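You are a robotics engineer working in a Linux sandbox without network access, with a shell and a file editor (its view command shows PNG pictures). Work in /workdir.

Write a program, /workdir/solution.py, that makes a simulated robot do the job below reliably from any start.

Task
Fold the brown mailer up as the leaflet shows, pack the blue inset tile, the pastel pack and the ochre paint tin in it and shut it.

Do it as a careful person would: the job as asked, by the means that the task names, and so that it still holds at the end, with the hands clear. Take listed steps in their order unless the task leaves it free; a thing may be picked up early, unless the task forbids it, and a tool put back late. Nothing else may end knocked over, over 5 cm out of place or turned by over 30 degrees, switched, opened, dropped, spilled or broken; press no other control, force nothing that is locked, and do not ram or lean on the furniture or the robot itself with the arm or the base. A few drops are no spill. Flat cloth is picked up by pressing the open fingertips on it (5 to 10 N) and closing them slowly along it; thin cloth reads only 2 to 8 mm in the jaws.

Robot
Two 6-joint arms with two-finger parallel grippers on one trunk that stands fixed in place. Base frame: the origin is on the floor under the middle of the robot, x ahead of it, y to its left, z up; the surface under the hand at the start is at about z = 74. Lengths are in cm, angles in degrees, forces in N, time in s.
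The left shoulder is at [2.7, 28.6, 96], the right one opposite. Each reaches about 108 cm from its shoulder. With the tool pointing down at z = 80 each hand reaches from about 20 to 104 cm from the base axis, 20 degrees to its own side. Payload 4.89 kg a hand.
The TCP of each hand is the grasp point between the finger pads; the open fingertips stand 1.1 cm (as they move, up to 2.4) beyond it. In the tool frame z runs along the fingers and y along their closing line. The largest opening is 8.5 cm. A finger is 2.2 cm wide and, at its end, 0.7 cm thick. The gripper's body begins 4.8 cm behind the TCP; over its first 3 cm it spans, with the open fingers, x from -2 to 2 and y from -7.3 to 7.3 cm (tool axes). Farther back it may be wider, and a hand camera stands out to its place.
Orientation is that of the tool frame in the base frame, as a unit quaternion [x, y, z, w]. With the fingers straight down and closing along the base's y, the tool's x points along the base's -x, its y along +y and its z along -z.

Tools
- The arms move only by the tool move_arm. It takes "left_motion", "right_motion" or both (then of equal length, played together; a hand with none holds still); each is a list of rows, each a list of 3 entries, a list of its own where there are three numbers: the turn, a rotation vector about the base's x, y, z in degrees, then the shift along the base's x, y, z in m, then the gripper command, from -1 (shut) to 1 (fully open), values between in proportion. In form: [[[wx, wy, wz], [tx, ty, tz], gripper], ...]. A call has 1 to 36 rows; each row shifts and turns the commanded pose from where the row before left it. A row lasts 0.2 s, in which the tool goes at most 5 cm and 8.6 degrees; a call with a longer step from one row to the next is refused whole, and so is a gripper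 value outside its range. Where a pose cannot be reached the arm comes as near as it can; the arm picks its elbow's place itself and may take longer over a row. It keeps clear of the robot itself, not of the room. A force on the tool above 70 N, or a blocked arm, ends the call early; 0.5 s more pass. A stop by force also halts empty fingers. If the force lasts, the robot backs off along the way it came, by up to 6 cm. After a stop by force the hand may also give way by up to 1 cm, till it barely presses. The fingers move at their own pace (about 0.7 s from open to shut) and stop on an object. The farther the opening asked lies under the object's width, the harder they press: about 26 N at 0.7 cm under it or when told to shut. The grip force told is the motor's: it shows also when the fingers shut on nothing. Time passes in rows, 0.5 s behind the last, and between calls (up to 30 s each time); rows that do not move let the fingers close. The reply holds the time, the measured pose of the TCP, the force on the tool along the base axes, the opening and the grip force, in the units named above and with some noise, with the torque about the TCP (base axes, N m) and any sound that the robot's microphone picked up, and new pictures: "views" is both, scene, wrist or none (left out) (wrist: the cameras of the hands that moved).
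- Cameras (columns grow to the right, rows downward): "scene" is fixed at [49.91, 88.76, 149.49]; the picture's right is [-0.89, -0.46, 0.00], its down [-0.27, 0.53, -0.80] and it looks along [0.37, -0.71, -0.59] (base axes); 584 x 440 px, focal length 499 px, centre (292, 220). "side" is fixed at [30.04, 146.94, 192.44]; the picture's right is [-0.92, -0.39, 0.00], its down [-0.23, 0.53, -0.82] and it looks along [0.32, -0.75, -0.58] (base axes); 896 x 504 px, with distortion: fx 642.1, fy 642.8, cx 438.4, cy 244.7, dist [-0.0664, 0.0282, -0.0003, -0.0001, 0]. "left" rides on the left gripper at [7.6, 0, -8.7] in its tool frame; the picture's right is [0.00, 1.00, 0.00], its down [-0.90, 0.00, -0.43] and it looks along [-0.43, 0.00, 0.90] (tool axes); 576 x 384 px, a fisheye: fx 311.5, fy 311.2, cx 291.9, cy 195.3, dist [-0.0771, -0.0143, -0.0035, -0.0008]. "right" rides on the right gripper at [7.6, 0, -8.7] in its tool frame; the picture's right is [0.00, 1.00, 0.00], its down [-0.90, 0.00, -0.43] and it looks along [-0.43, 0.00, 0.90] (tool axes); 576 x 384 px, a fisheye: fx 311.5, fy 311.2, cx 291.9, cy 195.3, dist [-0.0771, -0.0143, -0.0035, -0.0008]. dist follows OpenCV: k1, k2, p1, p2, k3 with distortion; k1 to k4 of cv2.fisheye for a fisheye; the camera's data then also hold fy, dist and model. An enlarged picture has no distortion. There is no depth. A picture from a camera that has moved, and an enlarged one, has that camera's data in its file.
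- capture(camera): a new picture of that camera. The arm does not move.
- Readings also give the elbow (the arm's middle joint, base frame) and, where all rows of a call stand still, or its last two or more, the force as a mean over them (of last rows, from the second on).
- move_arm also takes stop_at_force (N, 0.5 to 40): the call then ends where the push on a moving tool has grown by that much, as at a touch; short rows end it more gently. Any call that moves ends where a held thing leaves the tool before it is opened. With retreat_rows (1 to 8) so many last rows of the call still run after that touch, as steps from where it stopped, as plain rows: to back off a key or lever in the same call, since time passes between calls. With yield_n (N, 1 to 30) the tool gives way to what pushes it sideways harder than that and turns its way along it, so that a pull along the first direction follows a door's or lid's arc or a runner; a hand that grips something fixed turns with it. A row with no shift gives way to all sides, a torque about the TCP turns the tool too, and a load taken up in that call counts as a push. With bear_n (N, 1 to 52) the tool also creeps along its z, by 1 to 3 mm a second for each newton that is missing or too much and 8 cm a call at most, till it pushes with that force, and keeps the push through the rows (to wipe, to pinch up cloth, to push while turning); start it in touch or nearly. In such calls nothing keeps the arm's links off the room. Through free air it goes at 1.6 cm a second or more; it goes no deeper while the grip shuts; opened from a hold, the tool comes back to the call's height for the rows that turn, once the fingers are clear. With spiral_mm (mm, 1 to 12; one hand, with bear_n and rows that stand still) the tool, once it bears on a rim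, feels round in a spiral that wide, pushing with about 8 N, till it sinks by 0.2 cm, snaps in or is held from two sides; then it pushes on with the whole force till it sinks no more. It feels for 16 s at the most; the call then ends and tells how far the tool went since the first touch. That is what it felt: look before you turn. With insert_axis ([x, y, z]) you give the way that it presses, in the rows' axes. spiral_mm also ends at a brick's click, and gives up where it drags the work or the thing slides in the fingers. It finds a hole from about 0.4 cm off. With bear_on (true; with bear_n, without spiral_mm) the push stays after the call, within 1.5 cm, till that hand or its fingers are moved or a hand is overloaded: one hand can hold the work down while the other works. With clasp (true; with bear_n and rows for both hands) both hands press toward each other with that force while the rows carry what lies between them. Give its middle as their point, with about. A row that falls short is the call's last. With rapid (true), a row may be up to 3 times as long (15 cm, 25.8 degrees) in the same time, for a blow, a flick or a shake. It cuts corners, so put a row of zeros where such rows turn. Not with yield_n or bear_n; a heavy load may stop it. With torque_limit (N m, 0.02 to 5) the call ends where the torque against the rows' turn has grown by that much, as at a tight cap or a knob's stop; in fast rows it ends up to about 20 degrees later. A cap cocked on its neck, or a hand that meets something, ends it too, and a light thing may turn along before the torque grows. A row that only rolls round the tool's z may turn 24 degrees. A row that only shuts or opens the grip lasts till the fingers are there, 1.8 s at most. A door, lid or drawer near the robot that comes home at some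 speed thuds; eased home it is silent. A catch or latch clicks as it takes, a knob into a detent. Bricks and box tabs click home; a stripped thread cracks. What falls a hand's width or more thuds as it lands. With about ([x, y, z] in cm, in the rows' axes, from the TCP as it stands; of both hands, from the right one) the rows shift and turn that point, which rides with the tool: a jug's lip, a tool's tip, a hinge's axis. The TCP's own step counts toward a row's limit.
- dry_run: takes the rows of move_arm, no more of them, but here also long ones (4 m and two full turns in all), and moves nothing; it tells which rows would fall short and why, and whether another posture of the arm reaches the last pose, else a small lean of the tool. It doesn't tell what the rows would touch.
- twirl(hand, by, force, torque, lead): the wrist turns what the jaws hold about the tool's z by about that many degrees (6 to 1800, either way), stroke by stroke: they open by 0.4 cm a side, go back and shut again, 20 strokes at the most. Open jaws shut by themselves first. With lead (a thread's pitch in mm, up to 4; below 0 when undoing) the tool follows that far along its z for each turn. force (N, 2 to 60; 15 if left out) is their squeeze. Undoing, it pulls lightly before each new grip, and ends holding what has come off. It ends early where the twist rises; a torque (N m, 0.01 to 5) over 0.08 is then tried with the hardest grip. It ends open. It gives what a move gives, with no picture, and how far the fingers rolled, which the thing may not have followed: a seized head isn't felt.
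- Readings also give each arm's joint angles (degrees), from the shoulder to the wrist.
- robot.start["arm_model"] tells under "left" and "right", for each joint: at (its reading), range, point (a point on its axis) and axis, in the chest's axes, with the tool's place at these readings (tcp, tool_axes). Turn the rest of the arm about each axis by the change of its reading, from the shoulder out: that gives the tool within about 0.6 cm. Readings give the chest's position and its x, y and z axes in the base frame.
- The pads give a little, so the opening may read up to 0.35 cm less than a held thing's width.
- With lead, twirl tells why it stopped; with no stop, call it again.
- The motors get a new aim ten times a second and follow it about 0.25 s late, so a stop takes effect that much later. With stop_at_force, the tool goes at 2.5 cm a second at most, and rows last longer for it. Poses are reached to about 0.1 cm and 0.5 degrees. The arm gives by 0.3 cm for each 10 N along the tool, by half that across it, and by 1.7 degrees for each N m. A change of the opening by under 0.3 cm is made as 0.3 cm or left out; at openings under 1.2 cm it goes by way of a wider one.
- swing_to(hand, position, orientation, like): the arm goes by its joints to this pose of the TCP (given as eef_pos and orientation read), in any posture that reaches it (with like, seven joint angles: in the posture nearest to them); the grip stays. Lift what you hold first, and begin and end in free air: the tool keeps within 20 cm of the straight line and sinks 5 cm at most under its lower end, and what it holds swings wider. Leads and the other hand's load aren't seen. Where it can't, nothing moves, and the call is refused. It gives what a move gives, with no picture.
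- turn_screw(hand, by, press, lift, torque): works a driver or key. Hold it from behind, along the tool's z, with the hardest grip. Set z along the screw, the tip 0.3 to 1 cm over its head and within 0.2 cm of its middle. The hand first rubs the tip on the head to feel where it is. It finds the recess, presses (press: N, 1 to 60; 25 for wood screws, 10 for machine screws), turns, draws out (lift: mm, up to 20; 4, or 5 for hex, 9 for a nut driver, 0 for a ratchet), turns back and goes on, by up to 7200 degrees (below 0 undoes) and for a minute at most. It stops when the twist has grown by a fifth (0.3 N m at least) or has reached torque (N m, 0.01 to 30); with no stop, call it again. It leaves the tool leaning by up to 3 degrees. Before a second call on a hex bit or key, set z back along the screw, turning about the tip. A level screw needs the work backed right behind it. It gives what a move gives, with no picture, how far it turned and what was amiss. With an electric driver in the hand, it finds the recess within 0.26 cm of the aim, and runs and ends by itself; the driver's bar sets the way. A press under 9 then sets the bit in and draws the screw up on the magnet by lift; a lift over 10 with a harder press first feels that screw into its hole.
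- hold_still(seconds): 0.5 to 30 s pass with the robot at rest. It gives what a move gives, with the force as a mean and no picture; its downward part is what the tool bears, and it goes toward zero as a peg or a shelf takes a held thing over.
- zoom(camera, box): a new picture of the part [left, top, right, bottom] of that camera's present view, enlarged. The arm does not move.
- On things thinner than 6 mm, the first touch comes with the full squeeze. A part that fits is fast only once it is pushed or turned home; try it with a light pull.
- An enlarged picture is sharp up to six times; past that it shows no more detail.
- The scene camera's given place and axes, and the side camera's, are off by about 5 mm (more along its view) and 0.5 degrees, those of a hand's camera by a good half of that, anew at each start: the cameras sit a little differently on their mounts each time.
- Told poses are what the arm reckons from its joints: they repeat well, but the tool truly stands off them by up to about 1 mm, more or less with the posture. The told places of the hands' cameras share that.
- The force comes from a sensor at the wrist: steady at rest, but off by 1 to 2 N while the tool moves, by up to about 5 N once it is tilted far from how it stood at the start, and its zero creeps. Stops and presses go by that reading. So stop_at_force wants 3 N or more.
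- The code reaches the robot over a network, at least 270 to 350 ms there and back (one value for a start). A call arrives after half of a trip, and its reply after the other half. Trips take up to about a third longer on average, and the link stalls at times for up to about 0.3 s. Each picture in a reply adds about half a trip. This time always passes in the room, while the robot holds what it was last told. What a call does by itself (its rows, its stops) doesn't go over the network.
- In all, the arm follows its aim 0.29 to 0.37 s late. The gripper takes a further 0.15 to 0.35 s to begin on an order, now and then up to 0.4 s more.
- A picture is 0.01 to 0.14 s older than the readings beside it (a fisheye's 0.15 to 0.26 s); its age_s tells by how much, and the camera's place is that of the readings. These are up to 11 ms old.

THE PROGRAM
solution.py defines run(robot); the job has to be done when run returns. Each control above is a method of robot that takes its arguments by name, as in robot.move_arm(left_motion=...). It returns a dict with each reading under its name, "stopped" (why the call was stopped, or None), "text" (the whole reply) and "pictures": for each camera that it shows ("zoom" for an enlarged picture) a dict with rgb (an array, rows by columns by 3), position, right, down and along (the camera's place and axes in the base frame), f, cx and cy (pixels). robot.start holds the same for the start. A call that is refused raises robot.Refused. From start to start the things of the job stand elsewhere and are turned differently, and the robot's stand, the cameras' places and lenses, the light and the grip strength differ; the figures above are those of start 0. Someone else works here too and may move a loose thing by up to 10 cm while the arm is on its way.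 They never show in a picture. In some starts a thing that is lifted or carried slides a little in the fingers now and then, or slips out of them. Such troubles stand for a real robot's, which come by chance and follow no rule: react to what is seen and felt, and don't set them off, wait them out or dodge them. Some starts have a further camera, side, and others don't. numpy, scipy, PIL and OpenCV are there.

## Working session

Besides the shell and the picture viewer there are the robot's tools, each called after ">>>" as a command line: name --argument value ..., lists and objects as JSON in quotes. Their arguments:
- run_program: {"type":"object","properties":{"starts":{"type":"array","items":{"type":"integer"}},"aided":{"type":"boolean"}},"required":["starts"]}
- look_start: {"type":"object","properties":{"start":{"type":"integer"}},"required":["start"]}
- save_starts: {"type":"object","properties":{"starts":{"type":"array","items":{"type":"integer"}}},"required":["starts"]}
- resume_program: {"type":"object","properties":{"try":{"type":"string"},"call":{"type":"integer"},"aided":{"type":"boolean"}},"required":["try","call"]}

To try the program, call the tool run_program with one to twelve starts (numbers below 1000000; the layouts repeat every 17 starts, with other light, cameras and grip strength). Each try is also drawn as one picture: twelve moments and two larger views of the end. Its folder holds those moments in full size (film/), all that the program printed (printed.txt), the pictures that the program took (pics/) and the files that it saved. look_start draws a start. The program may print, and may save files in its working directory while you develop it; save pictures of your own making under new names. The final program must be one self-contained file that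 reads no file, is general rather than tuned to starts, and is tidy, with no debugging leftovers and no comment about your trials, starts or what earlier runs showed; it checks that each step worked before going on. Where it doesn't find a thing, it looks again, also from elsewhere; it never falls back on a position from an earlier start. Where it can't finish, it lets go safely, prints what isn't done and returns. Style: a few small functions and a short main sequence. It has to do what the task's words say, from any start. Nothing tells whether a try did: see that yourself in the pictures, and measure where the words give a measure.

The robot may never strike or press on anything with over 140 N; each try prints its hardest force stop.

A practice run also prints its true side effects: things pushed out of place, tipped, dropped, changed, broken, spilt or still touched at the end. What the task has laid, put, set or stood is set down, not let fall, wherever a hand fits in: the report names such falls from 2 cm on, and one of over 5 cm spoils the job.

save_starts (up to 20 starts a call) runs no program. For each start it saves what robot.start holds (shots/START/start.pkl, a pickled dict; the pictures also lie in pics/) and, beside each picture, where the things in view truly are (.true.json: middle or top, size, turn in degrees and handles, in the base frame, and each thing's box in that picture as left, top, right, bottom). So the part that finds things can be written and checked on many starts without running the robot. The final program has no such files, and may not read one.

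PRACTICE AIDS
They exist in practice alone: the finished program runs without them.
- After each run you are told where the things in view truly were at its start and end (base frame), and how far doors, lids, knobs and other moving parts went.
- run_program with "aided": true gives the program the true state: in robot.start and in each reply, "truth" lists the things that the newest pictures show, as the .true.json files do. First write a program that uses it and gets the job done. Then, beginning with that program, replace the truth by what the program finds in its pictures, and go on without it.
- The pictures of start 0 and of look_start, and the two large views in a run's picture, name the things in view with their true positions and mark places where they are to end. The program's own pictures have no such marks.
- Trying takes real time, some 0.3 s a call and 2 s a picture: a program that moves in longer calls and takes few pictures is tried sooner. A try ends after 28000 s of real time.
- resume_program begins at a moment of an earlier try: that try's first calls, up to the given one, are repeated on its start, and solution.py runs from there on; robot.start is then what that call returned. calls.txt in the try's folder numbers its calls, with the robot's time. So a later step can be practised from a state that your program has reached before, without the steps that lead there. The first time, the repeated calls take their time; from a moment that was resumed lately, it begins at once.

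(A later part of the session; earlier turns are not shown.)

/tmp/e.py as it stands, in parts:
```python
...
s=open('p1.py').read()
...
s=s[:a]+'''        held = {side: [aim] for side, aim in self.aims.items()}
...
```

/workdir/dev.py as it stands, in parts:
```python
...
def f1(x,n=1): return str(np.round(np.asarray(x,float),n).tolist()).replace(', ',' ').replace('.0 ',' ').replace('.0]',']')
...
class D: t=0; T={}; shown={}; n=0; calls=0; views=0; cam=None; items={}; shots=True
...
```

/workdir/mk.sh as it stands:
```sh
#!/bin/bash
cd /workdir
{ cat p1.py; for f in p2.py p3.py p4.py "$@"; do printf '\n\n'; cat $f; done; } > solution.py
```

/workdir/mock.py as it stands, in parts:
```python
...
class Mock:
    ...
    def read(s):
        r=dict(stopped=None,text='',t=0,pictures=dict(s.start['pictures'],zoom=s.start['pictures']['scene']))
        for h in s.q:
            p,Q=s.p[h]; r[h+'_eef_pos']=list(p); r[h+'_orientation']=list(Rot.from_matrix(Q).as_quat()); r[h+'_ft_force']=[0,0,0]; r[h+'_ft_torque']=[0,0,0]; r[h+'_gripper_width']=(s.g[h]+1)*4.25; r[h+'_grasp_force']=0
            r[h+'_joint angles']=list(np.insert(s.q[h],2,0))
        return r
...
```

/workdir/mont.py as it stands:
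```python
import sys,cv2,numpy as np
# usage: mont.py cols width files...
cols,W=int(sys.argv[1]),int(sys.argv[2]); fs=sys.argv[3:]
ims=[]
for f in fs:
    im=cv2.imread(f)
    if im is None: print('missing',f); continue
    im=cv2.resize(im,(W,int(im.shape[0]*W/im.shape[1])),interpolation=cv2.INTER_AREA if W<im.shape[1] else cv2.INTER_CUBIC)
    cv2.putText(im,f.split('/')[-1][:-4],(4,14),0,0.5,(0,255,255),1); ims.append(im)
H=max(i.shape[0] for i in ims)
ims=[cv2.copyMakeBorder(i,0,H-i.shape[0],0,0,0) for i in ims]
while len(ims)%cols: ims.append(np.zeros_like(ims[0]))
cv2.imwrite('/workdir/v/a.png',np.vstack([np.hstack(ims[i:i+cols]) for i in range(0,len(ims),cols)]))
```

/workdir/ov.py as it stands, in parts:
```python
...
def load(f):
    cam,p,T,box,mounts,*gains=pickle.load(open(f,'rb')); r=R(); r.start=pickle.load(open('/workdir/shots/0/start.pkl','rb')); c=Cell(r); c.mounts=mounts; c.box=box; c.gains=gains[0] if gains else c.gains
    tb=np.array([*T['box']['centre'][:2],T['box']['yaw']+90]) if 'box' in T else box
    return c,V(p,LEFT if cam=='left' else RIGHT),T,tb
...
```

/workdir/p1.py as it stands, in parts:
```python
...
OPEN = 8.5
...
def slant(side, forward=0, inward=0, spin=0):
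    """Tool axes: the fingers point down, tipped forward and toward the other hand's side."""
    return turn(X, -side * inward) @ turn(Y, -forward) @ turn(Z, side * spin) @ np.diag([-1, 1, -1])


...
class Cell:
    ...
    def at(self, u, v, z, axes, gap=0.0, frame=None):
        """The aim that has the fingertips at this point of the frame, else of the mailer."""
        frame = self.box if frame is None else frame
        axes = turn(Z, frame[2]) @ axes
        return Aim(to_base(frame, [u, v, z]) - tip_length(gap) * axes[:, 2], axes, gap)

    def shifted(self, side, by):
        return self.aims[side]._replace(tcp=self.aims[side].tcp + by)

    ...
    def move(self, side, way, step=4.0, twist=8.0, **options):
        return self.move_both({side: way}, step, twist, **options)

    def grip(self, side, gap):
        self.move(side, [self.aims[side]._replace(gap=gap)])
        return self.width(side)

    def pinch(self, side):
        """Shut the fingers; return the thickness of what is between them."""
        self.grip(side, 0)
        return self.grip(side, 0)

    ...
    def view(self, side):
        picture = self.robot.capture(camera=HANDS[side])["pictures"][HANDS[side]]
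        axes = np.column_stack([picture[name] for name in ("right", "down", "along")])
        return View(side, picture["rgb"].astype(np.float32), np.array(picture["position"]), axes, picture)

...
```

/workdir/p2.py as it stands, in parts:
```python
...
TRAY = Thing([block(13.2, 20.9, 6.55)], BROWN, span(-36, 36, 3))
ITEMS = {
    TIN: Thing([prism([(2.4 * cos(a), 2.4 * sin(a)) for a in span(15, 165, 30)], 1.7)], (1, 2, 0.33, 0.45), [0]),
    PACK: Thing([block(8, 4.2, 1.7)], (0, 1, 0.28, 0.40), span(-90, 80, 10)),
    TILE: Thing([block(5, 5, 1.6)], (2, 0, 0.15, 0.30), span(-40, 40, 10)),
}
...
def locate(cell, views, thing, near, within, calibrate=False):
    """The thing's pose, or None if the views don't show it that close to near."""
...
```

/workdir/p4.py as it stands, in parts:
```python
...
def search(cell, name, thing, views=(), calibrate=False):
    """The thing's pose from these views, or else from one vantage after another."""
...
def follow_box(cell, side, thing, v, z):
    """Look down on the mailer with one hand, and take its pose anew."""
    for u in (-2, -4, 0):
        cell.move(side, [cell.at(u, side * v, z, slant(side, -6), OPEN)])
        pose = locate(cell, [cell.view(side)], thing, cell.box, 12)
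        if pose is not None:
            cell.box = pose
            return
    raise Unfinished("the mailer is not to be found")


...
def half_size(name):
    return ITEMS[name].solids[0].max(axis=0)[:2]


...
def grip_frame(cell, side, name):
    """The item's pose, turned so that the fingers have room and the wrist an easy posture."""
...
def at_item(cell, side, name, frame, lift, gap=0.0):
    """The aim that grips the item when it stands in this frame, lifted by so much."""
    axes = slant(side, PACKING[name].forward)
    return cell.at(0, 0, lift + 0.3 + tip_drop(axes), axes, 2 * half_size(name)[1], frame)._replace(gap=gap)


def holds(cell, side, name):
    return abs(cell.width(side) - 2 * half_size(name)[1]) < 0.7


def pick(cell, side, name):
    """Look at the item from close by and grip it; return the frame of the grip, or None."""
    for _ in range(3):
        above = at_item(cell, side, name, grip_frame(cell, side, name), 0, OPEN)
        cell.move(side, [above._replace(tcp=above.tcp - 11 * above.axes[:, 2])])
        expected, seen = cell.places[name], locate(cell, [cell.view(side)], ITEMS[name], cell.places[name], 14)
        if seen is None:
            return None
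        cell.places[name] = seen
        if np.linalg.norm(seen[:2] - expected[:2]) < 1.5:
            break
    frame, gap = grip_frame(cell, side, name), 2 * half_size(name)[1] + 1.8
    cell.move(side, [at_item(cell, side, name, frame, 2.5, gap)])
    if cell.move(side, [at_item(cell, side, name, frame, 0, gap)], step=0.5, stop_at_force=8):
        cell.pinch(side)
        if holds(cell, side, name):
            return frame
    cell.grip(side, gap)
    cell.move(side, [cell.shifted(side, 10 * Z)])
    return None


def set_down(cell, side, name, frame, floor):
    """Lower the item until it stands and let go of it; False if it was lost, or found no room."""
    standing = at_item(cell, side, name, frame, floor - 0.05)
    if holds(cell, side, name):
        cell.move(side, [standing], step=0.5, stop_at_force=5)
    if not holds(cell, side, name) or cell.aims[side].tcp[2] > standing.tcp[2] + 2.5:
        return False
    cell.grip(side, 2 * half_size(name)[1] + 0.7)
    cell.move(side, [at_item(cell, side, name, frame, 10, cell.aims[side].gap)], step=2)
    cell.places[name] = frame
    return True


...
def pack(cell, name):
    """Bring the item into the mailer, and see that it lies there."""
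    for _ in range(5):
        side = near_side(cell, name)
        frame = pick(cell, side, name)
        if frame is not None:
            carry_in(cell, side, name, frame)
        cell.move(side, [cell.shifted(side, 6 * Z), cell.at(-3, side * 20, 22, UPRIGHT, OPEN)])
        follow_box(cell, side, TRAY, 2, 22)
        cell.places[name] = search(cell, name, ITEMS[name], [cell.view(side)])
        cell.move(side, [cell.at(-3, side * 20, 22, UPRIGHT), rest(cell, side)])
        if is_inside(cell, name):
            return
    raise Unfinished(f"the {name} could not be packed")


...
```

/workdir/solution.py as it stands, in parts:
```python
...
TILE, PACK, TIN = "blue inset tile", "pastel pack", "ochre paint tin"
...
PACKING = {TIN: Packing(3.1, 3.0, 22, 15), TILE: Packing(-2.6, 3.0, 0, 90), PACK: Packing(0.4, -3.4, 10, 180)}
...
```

View /workdir/v/a.png

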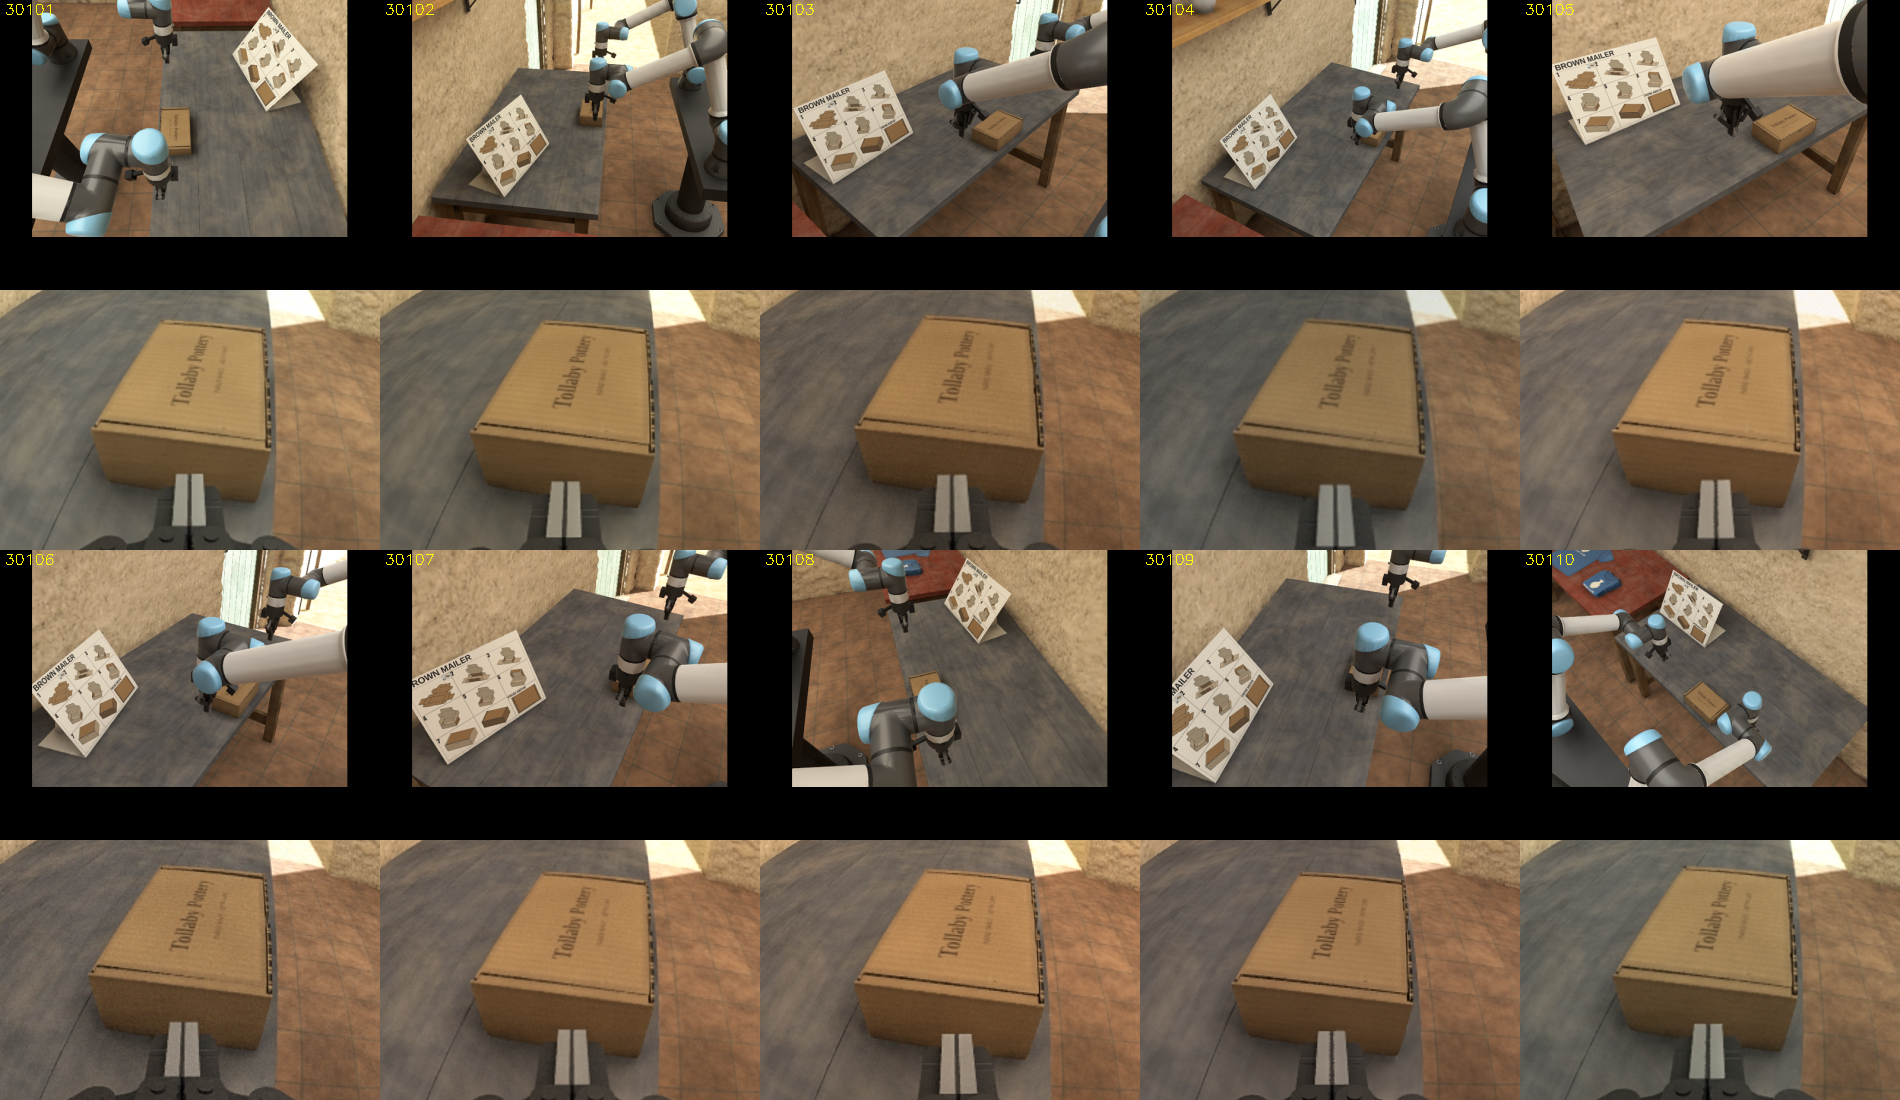

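```bash
cd /workdir && cat > seq.py <<'E'
import sys,glob,json
for d in sorted(glob.glob('runs/%s_*'%sys.argv[1])):
    out=[]
    for f in sorted(glob.glob(d+'/pics/*.json')):
        j=json.load(open(f)); n=f.split('/')[-1][:-5]
        if n.startswith('000'): continue
        p=j.get('position') or j.get('pos')
        out.append('%s%s(%.0f,%.0f,%.0f)'%(n.split('_')[0],n.split('_')[1][0].upper(),*p))
    print(d[-6:],open(d+'/printed.txt').read().strip()[:200],' '.join(out[6:]))
E
python3 seq.py 046
```

```text
t30101  013R(63,-39,95) 032L(66,22,112) 033R(66,-22,113) 116L(58,17,100) 193R(71,-38,92) 207R(59,-7,107) 208R(59,-7,107) 211L(76,32,96) 224L(59,-3,107) 225L(59,-3,107) 228R(64,-45,95) 241R(59,-7,107) 242R(59,-7,107) 314L(63,20,95)
t30102  013R(80,-22,92) 026R(63,-30,95) 045L(66,22,112) 046R(66,-22,112) 055L(66,22,113) 056R(66,-22,113) 065L(66,22,112) 066R(66,-22,113) 147L(59,17,100) 223R(70,-42,92) 236R(59,-6,107) 237R(59,-6,107) 241L(66,42,96) 254L(59,-2,107) 255L(59,-2,106) 258R(64,-41,95) 271R(59,-6,107) 272R(59,-6,107) 343L(64,21,95)
t30103  019L(66,22,113) 020R(66,-22,112) 029L(66,22,113) 030R(66,-22,113) 039L(66,22,112) 040R(66,-22,112) 123L(59,17,100) 200R(72,-41,92) 209R(59,-7,106) 210R(59,-7,106) 214R(71,-50,92) 227R(59,-6,107) 228R(59,-6,107) 231L(68,27,96) 244L(59,-2,106) 245L(59,-2,106) 248R(64,-47,95) 261R(59,-6,107) 262R(59,-6,107) 334L(64,20,95)
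t30104  013R(80,-34,92) 026R(62,-34,95) 045L(66,22,112) 046R(66,-22,112) 055L(66,22,112) 056R(66,-22,113) 138L(60,17,100) 216R(70,-37,92) 229R(59,-6,107) 230R(59,-6,107) 233L(76,40,96) 246L(60,-2,106) 247L(60,-2,106) 250R(62,-38,95) 263R(60,-6,107) 264R(60,-6,107) 336L(65,21,95)
t30105  013R(59,-28,92) 023L(66,22,113) 024R(66,-22,113) 026R(65,-33,92) 039R(59,-36,95) 052L(70,26,96) 072L(66,22,113) 073R(66,-22,112) 082L(66,22,112) 083R(66,-22,112) 092L(66,22,112) 093R(66,-22,113) 102L(66,22,112) 103R(65,-22,112) 181L(59,17,100) 257R(69,-39,92) 270R(59,-6,106) 271R(59,-6,106) 274L(72,33,96) 287L(59,-2,106) 288L(59,-2,106) 291R(58,-44,95) 304R(59,-6,106) 305R(59,-6,106) 376L(63,20,95)
t30106  013R(81,-29,92) 026R(59,-39,95) 045L(66,22,112) 046R(66,-22,112) 055L(66,22,112) 056R(66,-22,112) 065L(66,22,113) 066R(66,-22,113) 075L(66,22,112) 076R(66,-22,112) 156L(59,17,100) 232R(70,-45,92) 245R(59,-6,107) 246R(59,-6,107) 249L(68,28,96) 262L(59,-2,106) 263L(59,-2,106) 266R(65,-53,95) 279R(59,-6,106) 280R(59,-6,106) 351L(64,21,95)
t30107  013R(62,-36,92) 026R(57,-32,95) 039L(76,31,96) 058L(66,22,113) 059R(66,-22,113) 068L(66,22,112) 069R(66,-22,113) 149L(59,17,100) 226R(65,-36,92) 239R(59,-7,106) 240R(59,-7,106) 243L(75,42,96) 256L(59,-3,107) 257L(59,-3,107) 260R(57,-45,95) 273R(59,-7,107) 274R(59,-7,107) 345L(64,20,95)
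t30108  013R(77,-30,92) 026R(60,-29,95) 045L(66,22,112) 046R(66,-22,113) 055L(66,22,112) 056R(66,-22,113) 138L(59,17,100) 214R(71,-36,92) 224R(59,-6,106) 225R(59,-6,106) 228R(63,-38,92) 241R(59,-6,106) 242R(59,-6,106) 246L(73,32,96) 259L(59,-2,106) 260L(59,-2,106) 263R(60,-39,95) 276R(59,-6,107) 277R(59,-6,107) 348L(64,20,95)
t30109  013L(57,22,96) 032L(66,22,112) 033R(66,-22,112) 042L(66,22,112) 043R(66,-22,112) 052L(66,22,112) 053R(66,-22,113) 135L(59,17,100) 213R(69,-32,92) 226R(59,-6,106) 227R(59,-6,106) 231L(65,39,96) 240L(59,-2,106) 241L(59,-2,106) 244L(57,35,96) 257L(59,-2,107) 258L(59,-2,107) 262R(64,-33,95) 275R(59,-6,106) 276R(59,-6,106) 347L(65,20,95)
t30110  013R(74,-39,92) 026R(56,-34,95) 045L(66,22,112) 046R(66,-22,112) 055L(66,22,112) 056R(66,-22,112) 138L(59,17,100) 214R(70,-45,92) 222R(59,-7,106) 223R(59,-7,106) 226R(67,-41,92) 239R(59,-7,106) 240R(59,-7,106) 243L(68,39,96) 256L(59,-3,106) 257L(59,-3,107) 261R(57,-44,95) 274R(59,-7,106) 275R(59,-7,106) 347L(64,20,95)
```

```bash
cd /workdir && R=runs/046_start; python3 mont.py 4 480 ${R}30103/pics/200_right.png ${R}30103/pics/210_right.png ${R}30103/pics/214_right.png ${R}30103/pics/228_right.png ${R}30108/pics/214_right.png ${R}30108/pics/225_right.png ${R}30108/pics/228_right.png ${R}30108/pics/242_right.png ${R}30109/pics/231_left.png ${R}30109/pics/241_left.png ${R}30109/pics/244_left.png ${R}30109/pics/258_left.png ${R}30110/pics/214_right.png ${R}30110/pics/223_right.png ${R}30110/pics/226_right.png ${R}30110/pics/240_right.png ${R}30105/pics/013_right.png ${R}30105/pics/024_right.png ${R}30105/pics/026_right.png ${R}30105/pics/039_right.png
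for s in 30103 30108 30109 30110 30105; do echo "== $s"; python3 - $s <<'E'
import sys
L=[l.split() for l in open(f'/workdir/runs/046_start{sys.argv[1]}/calls.txt')]
lo,hi=(8,32) if sys.argv[1]=='30105' else (160,240)
print(' '.join('%s:%s%s'%(l[0],l[1],{'move_arm':'','capture':'C','hold_still':'H'}[l[3]]) for l in L[lo:hi]))
E
done
```

```text
== 30103
161:397.8 162:400.4 163:402.3 164:402.7C 165:404.4 166:406.4 167:408.4 168:409.5 169:411.9 170:413.4 171:416.3 172:419.1 173:419.4C 174:420.1C 175:423.7 176:425.9 177:426.2C 178:428.1 179:430.0 180:432.2 181:433.3 182:434.6 183:441.4 184:446.2 185:448.2 186:450.2 187:452.9 188:455.7 189:456.1C 190:456.7C 191:460.3 192:462.1 193:462.4C 194:464.2 195:466.2 196:468.3 197:469.5 198:470.9 199:475.8 200:480.4 201:482.0 202:483.9 203:486.3 204:488.4 205:488.7C 206:489.3C 207:492.1 208:493.8 209:494.2C 210:496.9 211:498.8 212:501.2 213:502.3 214:503.7 215:508.6 216:513.3 217:514.9 218:517.0 219:519.5 220:521.5 221:521.8C 222:522.5C 223:526.3 224:529.0 225:530.8 226:532.0 227:536.5 228:538.6 229:539.8 230:545.2 231:550.0H 232:553.0 233:554.5 234:557.9 235:560.2 236:564.1 237:568.7 238:576.5H 239:581.9 240:585.6
== 30108
161:405.1 162:406.9 163:408.7 164:409.9 165:411.5 166:413.0 167:414.8 168:416.1 169:418.7 170:420.5H 171:421.9 172:424.1 173:425.7 174:428.3 175:430.3 176:430.6C 177:432.4 178:434.4 179:436.2 180:437.4 181:439.8 182:441.4 183:444.0 184:446.1 185:446.3C 186:446.9C 187:449.7 188:451.5 189:451.8C 190:453.6 191:455.6 192:458.1 193:459.4 194:460.7 195:466.6 196:470.9 197:472.6 198:474.6 199:477.5 200:479.5 201:479.8C 202:480.3C 203:483.3 204:485.5 205:485.8C 206:487.6 207:489.6 208:492.1 209:493.3 210:494.7 211:500.1 212:504.8 213:506.4 214:508.4 215:510.8 216:512.8 217:513.1C 218:513.7C 219:516.5 220:518.8 221:519.1C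 222:520.9 223:522.9 224:525.2 225:526.4 226:527.8 227:532.6 228:537.3 229:538.8 230:540.8 231:543.2 232:545.2 233:545.5C 234:546.2C 235:549.1 236:551.9 237:553.9 238:555.0 239:559.6 240:561.8
== 30109
161:405.8 162:407.6 163:409.2 164:410.5 165:412.3 166:413.7 167:415.4 168:416.8 169:419.4 170:421.2H 171:422.4 172:424.6 173:426.2 174:428.8 175:430.8 176:431.1C 177:433.0 178:435.0 179:437.4 180:438.7 181:440.1 182:446.5 183:450.9 184:452.5 185:454.6 186:457.4 187:459.4 188:459.7C 189:460.4C 190:463.2 191:465.2 192:465.6C 193:467.4 194:469.4 195:471.4 196:472.6 197:474.6 198:476.2 199:479.0 200:481.0 201:481.3C 202:482.0C 203:484.8 204:486.4 205:486.8C 206:489.3 207:491.3 208:493.8 209:495.0 210:496.4 211:501.3 212:505.9 213:507.5 214:509.5 215:511.9 216:514.0 217:514.3C 218:515.0C 219:517.9 220:519.9 221:520.3C 222:522.1 223:524.1 224:526.6 225:527.8 226:529.3 227:534.1 228:538.5 229:540.6 230:542.6 231:545.0 232:547.0 233:547.3C 234:548.0C 235:550.8 236:553.6 237:555.4 238:556.6 239:561.2 240:563.2
== 30110
161:408.5 162:410.3 163:412.0 164:413.2 165:414.8 166:416.2 167:418.0 168:419.4 169:422.0 170:423.9H 171:425.3 172:427.5 173:429.1 174:431.7 175:433.7 176:434.1C 177:436.8 178:438.9 179:440.1 180:441.7 181:444.8 182:446.8 183:447.3C 184:447.9C 185:450.9 186:452.8 187:453.2C 188:455.1 189:457.1 190:459.5 191:460.8 192:462.2 193:468.4 194:472.9 195:474.9 196:476.9 197:479.7 198:481.7 199:482.1C 200:482.8C 201:486.5 202:488.5 203:488.9C 204:490.7 205:492.7 206:494.9 207:496.1 208:497.6 209:502.8 210:507.5 211:509.1 212:511.1 213:513.6 214:515.6 215:515.9C 216:516.6C 217:519.5 218:521.0 219:521.4C 220:523.3 221:525.4 222:527.8 223:529.0 224:530.6 225:535.4 226:539.8 227:541.9 228:543.9 229:546.2 230:549.1 231:549.5C 232:550.2C 233:554.0 234:556.9 235:558.6 236:559.9 237:564.6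 238:567.0 239:568.2 240:573.4
== 30105
9:9.9C 10:13.9 11:14.2C 12:15.9 13:17.9 14:20.1 15:21.2 16:23.1 17:24.7 18:26.8 19:27.1C 20:27.7C 21:29.8 22:30.2C 23:31.9 24:33.9 25:36.2 26:37.3 27:39.5 28:41.6 29:43.6 30:45.7 31:47.5 32:47.8C
```

View /workdir/v/a.png

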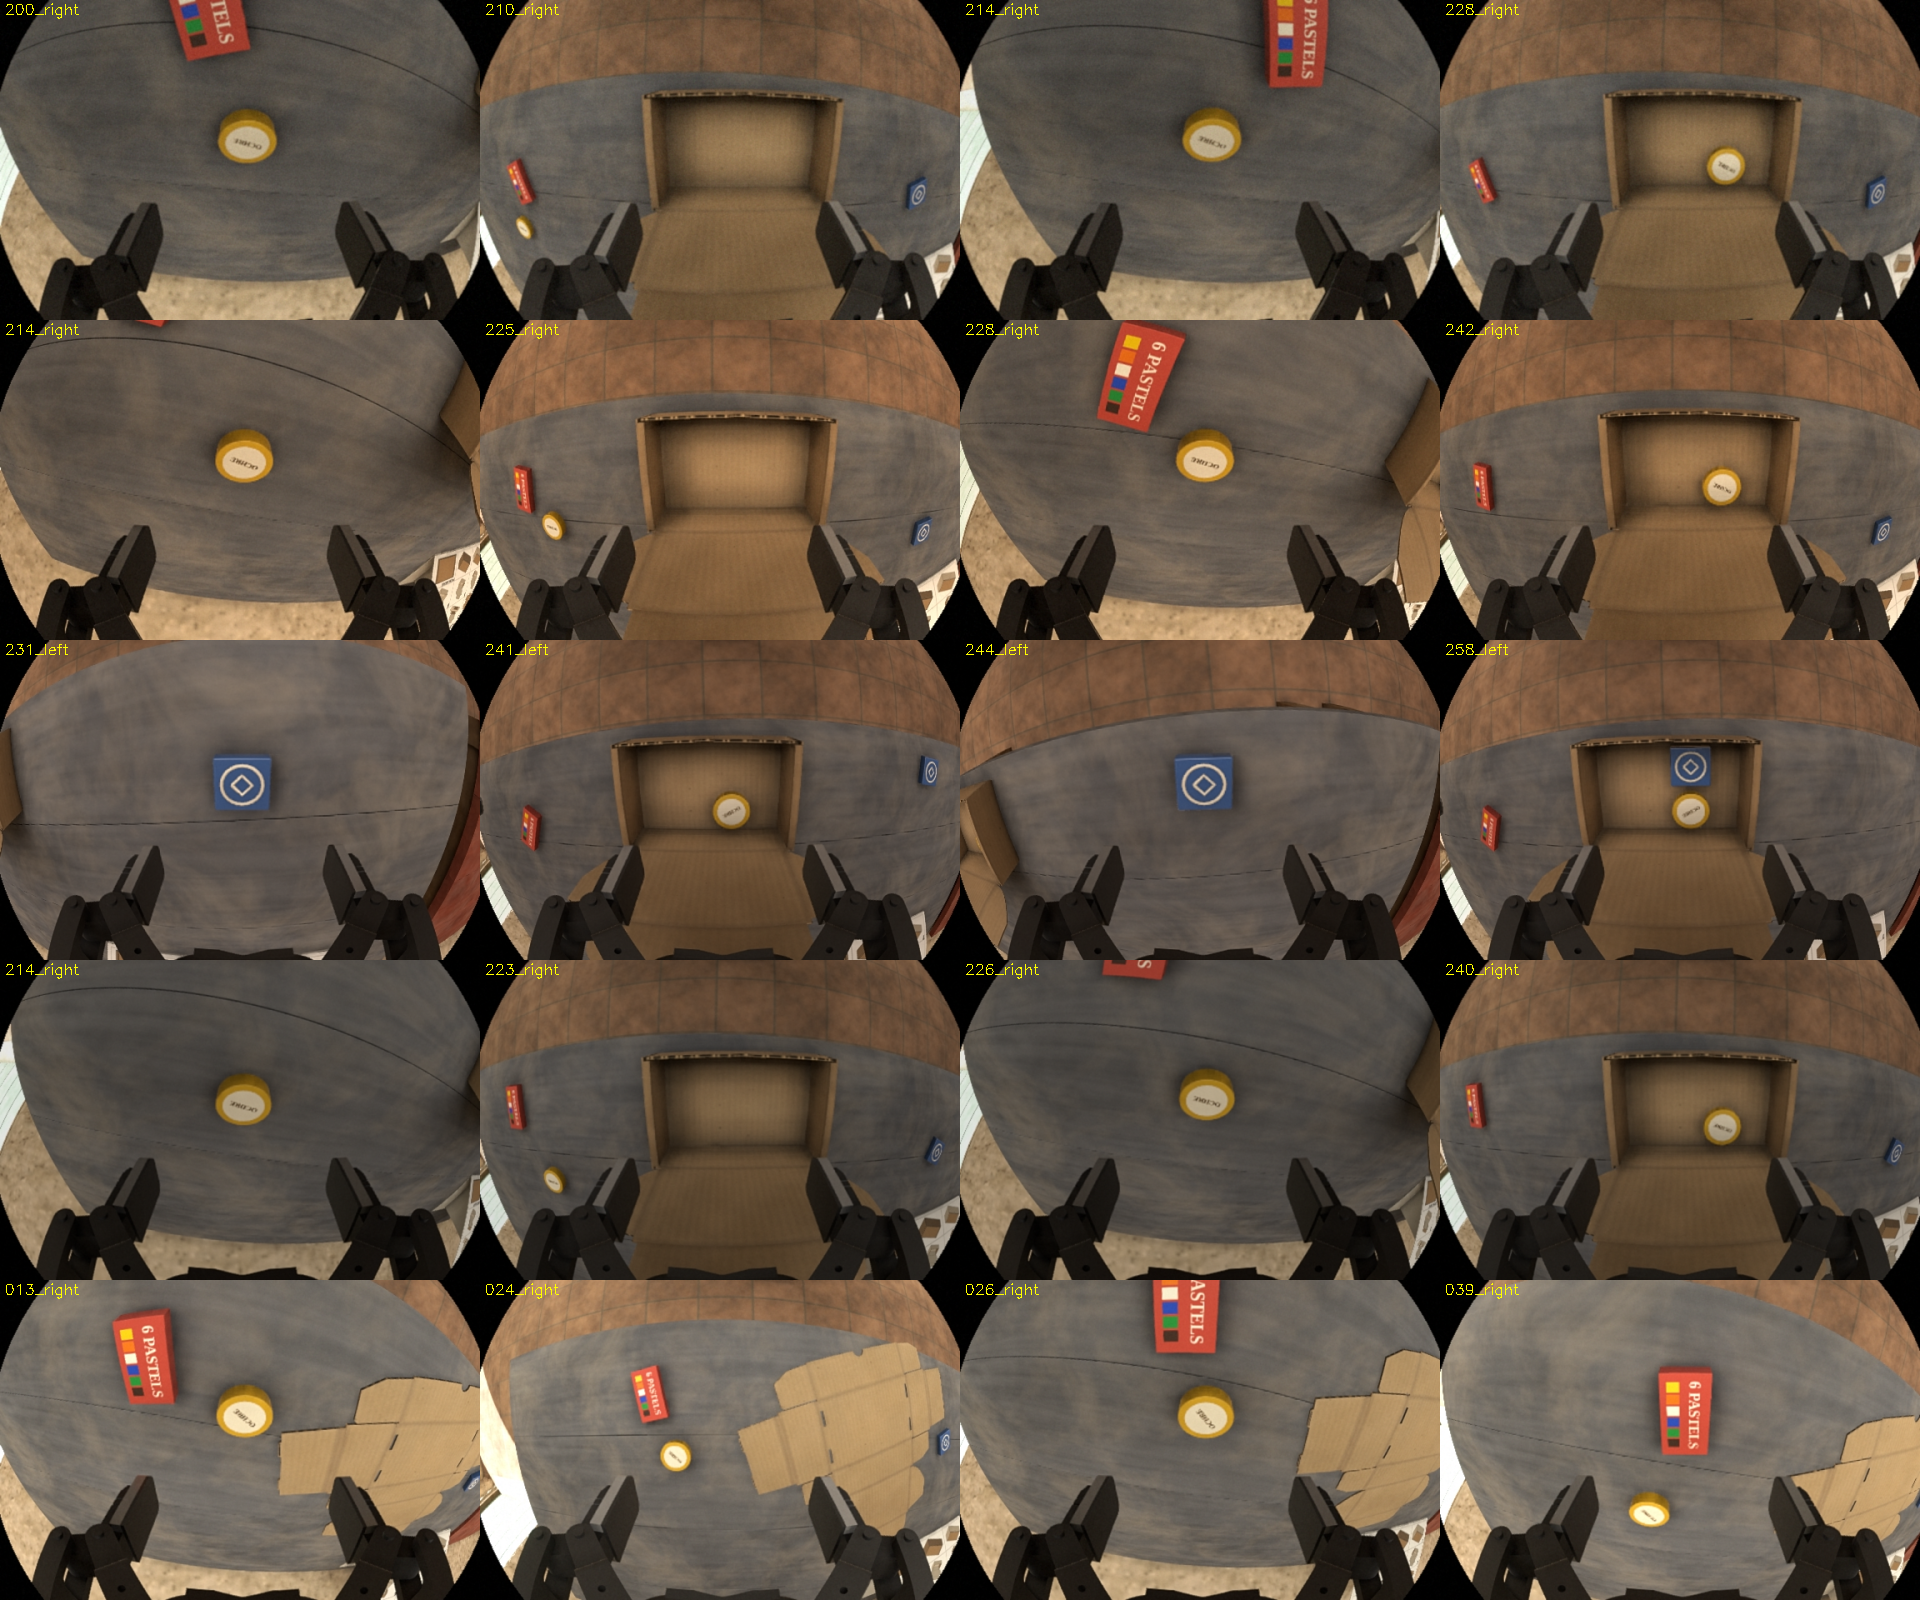

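```bash
cd /workdir && cp p4.py old/p4_046.py && cat ed.py && cat dev.py && python3 - <<'E'
s=open('p4.py').read()
a=s.index('def pick(cell'); b=s.index('def set_down(')
new='''def home_in(cell, side, name):
    """Come down on the item, looking on the way; True once it lies right under the open fingers."""
    for distance in (11, 3, 3, 3):
        aim = at_item(cell, side, name, grip_frame(cell, side, name), 0, OPEN)
        cell.move(side, [aim._replace(tcp=aim.tcp - distance * aim.axes[:, 2])])
        expected, seen = cell.places[name], locate(cell, [cell.view(side)], ITEMS[name], cell.places[name], 14)
        if seen is None:
            break
        cell.places[name] = seen
        if distance == 3 and np.linalg.norm(seen[:2] - expected[:2]) < 1.5:
            return True
    return False


def pick(cell, side, name):
    """Grip the item; return the frame of the grip, or None."""
    if home_in(cell, side, name):
        frame, gap = grip_frame(cell, side, name), 2 * half_size(name)[1] + 1.8
        cell.move(side, [at_item(cell, side, name, frame, 2.5, gap)])
        if cell.move(side, [at_item(cell, side, name, frame, 0, gap)], step=0.5, stop_at_force=8):
            cell.pinch(side)
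            if holds(cell, side, name):
                return frame
        cell.grip(side, gap)
    cell.move(side, [cell.shifted(side, 10 * Z)])
    return None


'''
s=s[:a]+new+s[b:]
s=s.replace('''    """Look down on the mailer with one hand, and take its pose anew."""
    for u in (-2, -4, 0):
        cell.move(side, [cell.at(u, side * v, z, slant(side, -6), OPEN)])
        pose = locate(cell, [cell.view(side)], thing, cell.box, 12)
        if pose is not None:
            cell.box = pose
            return
''','''    """Look down on the mailer with one hand and take its pose anew; return the views that showed it."""
    for u in (-2, -4, 0):
        cell.move(side, [cell.at(u, side * v, z, slant(side, -6), OPEN)])
        views = [cell.view(side)]
        pose = locate(cell, views, thing, cell.box, 12)
        if pose is not None:
            cell.box = pose
            return views
''')
s=s.replace('''        follow_box(cell, side, TRAY, 2, 22)
        cell.places[name] = search(cell, name, ITEMS[name], [cell.view(side)])
''','''        cell.places[name] = search(cell, name, ITEMS[name], follow_box(cell, side, TRAY, 2, 22))
''')
open('p4.py','w').write(s)
E
diff old/p4_046.py p4.py | wc -l; cat sm.py
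```

```text
def sub(f,a,b,n=1):
    s=open(f).read(); assert s.count(a)>=1,(f,a); assert n==0 or s.count(a)==n,(f,a,s.count(a)); open(f,'w').write(s.replace(a,b))
def fn(f,name,new):
    """replace top-level def"""
    import re
    s=open(f).read(); m=re.search(r'^def '+name+r'\(.*?(?=^\S|\Z)',s,re.S|re.M); assert m,name
    i=m.start(); j=s.index('\n',i)
    k=re.search(r'^(?=[^\s)])',s[j+1:],re.M); e=j+1+k.start() if k else len(s)
    open(f,'w').write(s[:i]+(new.strip('\n')+('\n\n\n' if k else '\n') if new.strip() else '')+s[e:])


# ================= dev layer
import pickle, functools
from PIL import Image
def log(*a):
    with open('log.txt','a') as f: print(*a,file=f)
def f1(x,n=1): return str(np.round(np.asarray(x,float),n).tolist()).replace(', ',' ').replace('.0 ',' ').replace('.0]',']')
SHORT={'front wall':'F','back wall':'B','lid':'LID','left front ear':'eFL','right front ear':'eFR','left back ear':'eBL','right back ear':'eBR','left outer wall':'oL','right outer wall':'oR','left wall top':'tL','right wall top':'tR','left inner wall':'iL','right inner wall':'iR','tuck flap':'TF','left lid wing':'wL','right lid wing':'wR'}
class D: t=0; T={}; shown={}; n=0; calls=0; views=0; cam=None; items={}; shots=True
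class Spy:
    def __init__(s,r): s.r=r; s.start=r.start; s.Refused=getattr(r,'Refused',KeyError); take(r.start)
    def __getattr__(s,k):
        def f(**kw):
            r=getattr(s.r,k)(**kw); D.calls+=1; take(r); D.t=r.get('t',0) or D.t
            if k!='capture' and k!='zoom':
                for l in r['text'].split('\n'):
                    if not any(l.startswith(x) for x in('t:','stops so far','left_','right_','chest','left joints','right joints')) and l.strip(): log(f'    !{D.calls}',l[:110])
            elif k=='capture' and kw['camera'] in('left','right'):
                p=r['pictures'][kw['camera']]; pickle.dump((kw['camera'],p,dict(D.T),D.cell.box,dict(D.cell.mounts),dict(D.cell.gains)),open(f'view{D.calls:03d}.pkl','wb'))
            return r
        return f
def take(r):
    for t in r.get('truth') or []:
        n=t['name'].replace('brown mailer','').strip() or 'box'; D.T[SHORT.get(n,n)]=t
def true_box():
    t=D.T['box']; return np.array([*t['centre'][:2],t['yaw']+90])
def report(cell,tag,shot=True):
    if shot and D.shots:
        if D.cam is None: D.cam=cell.robot.capture(camera='scene')['pictures']['scene']
        c=D.cam; d=to_base(cell.box,[2,0,5])-c['position']; z=d@c['along']; q=np.array([d@c['right'],d@c['down']])/z*c['f']+[c['cx'],c['cy']]
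        H,W=c['rgb'].shape[:2]; a=min(30*c['f']/np.linalg.norm(d),W/2-1); e=a*H/W; x=np.clip(q[0],a,W-a); y=np.clip(q[1],e,H-e)
        Image.fromarray(cell.robot.zoom(camera='scene',box=[int(x-a),int(y-e),int(x+a),int(y+e)])['pictures']['zoom']['rgb']).save(f'{D.n:02d}{tag}.png'); D.n+=1
    o=[f'{D.calls} {tag}',D.felt]; D.felt=''
    if 'box' in D.T:
        ch=[n for n in sorted(D.T) if abs(D.T[n].get('now',0)-D.shown.get(n,0))>1.4]
        for n in ch: D.shown[n]=D.T[n]['now']
        tb=true_box(); o+=[f"{n}={D.T[n]['now']:.0f}" for n in ch]+['err'+f1([*to_local(cell.box,tb)[:2],tb[2]-cell.box[2]])]
        if D.T['box']['tilt']: o+=[f"tilt{D.T['box']['tilt']}"]
        for n in ITEMS:
            if n in D.T and n in cell.places:
                c=np.array(D.T[n]['centre'])
                if n not in D.items or np.abs(c-D.items[n]).max()>0.25:
                    D.items[n]=c; l=to_local(tb,c); o+=[n.split()[-1]+('in'+f1(l) if abs(l[1])<10 else f1(c[:2]))+'e'+f1(c[:2]-cell.places[n][:2])]
    log(*o)
def watch(name,shot=True):
    f=globals()[name]
    def g(cell,*a,**k):
        tag=name+''.join({1:'L',-1:'R'}.get(x,'') for x in a[:1] if isinstance(x,int))
        try:
            r=f(cell,*a,**k)
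            if isinstance(r,(bool,np.bool_)) and not r: log('FAIL',tag,'returned False')
            return r
        except Unfinished as e: log('FAIL',tag,e); raise
        finally: report(cell,tag,shot)
    globals()[name]=g
for _n in 'survey drag raise_lid_part fold_back_wall fold_front_wall fold_ear hold_front_wall turn_wing raise_side roll_side hold_side_wall set_down squeeze_wing crease_flap lower_lid tuck_flap'.split(): watch(_n)
for _n in 'look_again place_blank follow_box pack pin_rim is_shut'.split(): watch(_n,False)
_sc=set_crease
def set_crease(cell,*a):
    r=_sc(cell,*a); D.felt=f'felt{r:.1f}'; return r
D.felt=''
_init=Cell.__init__
def _i(s,r): _init(s,r); D.cell=s
Cell.__init__=_i
_run=run
def run(robot):
    _run(Spy(robot)); log('box',f1(D.cell.box),'mounts',*[f1(m*[1,1,1,57,57,57],2) for m in D.cell.mounts.values()],'t',D.t)
_w=Cell.wait
def _wait(s,seconds):
    _w(s,seconds)
    if seconds==7:
        s.robot.capture(camera='scene'); D.top=' '.join(f"{n}^{D.T[n]['now']:.0f}" for n in('wL','wR','TF') if n in D.T and D.T[n]['now']>100); log('   ',D.top,*[f'w^{s.width(h)-s.aims[h].gap:.2f}' for h in HANDS if 1<s.aims[h].gap<3])
Cell.wait=_wait
59
import sys,glob,re,os
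n=sys.argv[1] if sys.argv[1:] else sorted(glob.glob('/workdir/runs/*'))[-1].split('/')[-1][:3]
for d in sorted(glob.glob(f'/workdir/runs/{n}_*'),key=lambda d:int(d.split('start')[1])):
    if not os.path.exists(d+'/log.txt'): print(d,'no log'); continue
    L=open(d+'/log.txt').read().split('\n'); o=[]; x=[]; worst=0
    for l in L:
        w=l.split()
        if not w: continue
        if w[0].startswith('!'):
            if 'click, click' in l or 'as much as was asked' in l or ('left the tool' in l and 'roll' in next((m for m in L[L.index(l):] if m[:1].isdigit()),'')): continue
            x.append(l.strip()[:100]); continue
        if w[0]=='FAIL': x.append(l); continue
        if w[0]=='box': o.append('t'+w[-1]); continue
        if '^' in l: o+=w; continue
        t=w[1] if len(w)>1 else ''
        if t=='pin_rim': o+=re.findall(r'err\[[^\]]*\]',l)
        if t=='drag': o.append('d'); continue
        f=re.search(r'felt(\S+)',l)
        if f: o.append('f'+f[1])
        keep={'right_back_wall':['B'],'turn_wingR':['wR','B'],'turn_wingL':['wL','B'],'raise_sideL':['B','wL'],'raise_sideR':['B','wR'],'squeeze_wingR':['wR'],'squeeze_wingL':['wL'],'is_shut':['LID'],'crease_flap':['TF'],'lower_lid':['LID'],'tuck_flap':['LID','TF'],'fold_earR':['eBR','eFR'],'fold_earL':['eBL','eFL'],'fold_back_wall':['B']}.get(t,[])
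        o+=[a for a in w if a.split('=')[0] in keep]
        if t.startswith('set_down'): o+=re.findall(r'(?:tin|pack|tile)in\[[^\]]*\]',l)[:1] or ['park']
        for m in re.finditer(r'(tin|pack|tile)\S*\[[^\]]*\]e\[(\S+) (\S+)\]',l):
            if max(abs(float(m[2])),abs(float(m[3])))>0.55: x.append(f'{w[0]} {t} {m[0]}')
        e=re.search(r'err\[(\S+) (\S+) (\S+)\]',l)
        if e and not t.startswith(('drag','set_downX')) and (max(abs(float(e[1])),abs(float(e[2])))>0.55 or abs(float(e[3]))>2.5): x.append(f'{w[0]} {t} {e[0]}')
    print(d.split('_')[-1],' '.join(o).replace('d d','dd').replace('d d','dd'))
    for l in x[:14]: print('     ',l)
    p=open(d+'/printed.txt').read()
    if 'Traceback' in p: print(p[-600:])
```

```bash
cd /workdir && cat > t.py <<'E'
D.shots=False
_loc=locate
def locate(cell,views,thing,near,within,calibrate=False):
    r=_loc(cell,views,thing,near,within,calibrate)
    for n,t in ITEMS.items():
        if t is thing and len(views)==1 and n in D.T:
            T=D.T[n]; s=PACKING[n].symmetry
            with open('loc.txt','a') as f:
                print(D.calls,n.split()[-1],'z%.0f'%views[0].position[2],'true',f1(T['centre'][:2]),None if r is None else 'err'+f1(r[:2]-T['centre'][:2],2)+('' if n==TIN else ' %.1f'%((r[2]-T['yaw']+45)%90-45)),file=f)
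    return r
E
./mk.sh dev.py t.py && python3 -m py_compile solution.py && echo ok
```

```text
ok
```

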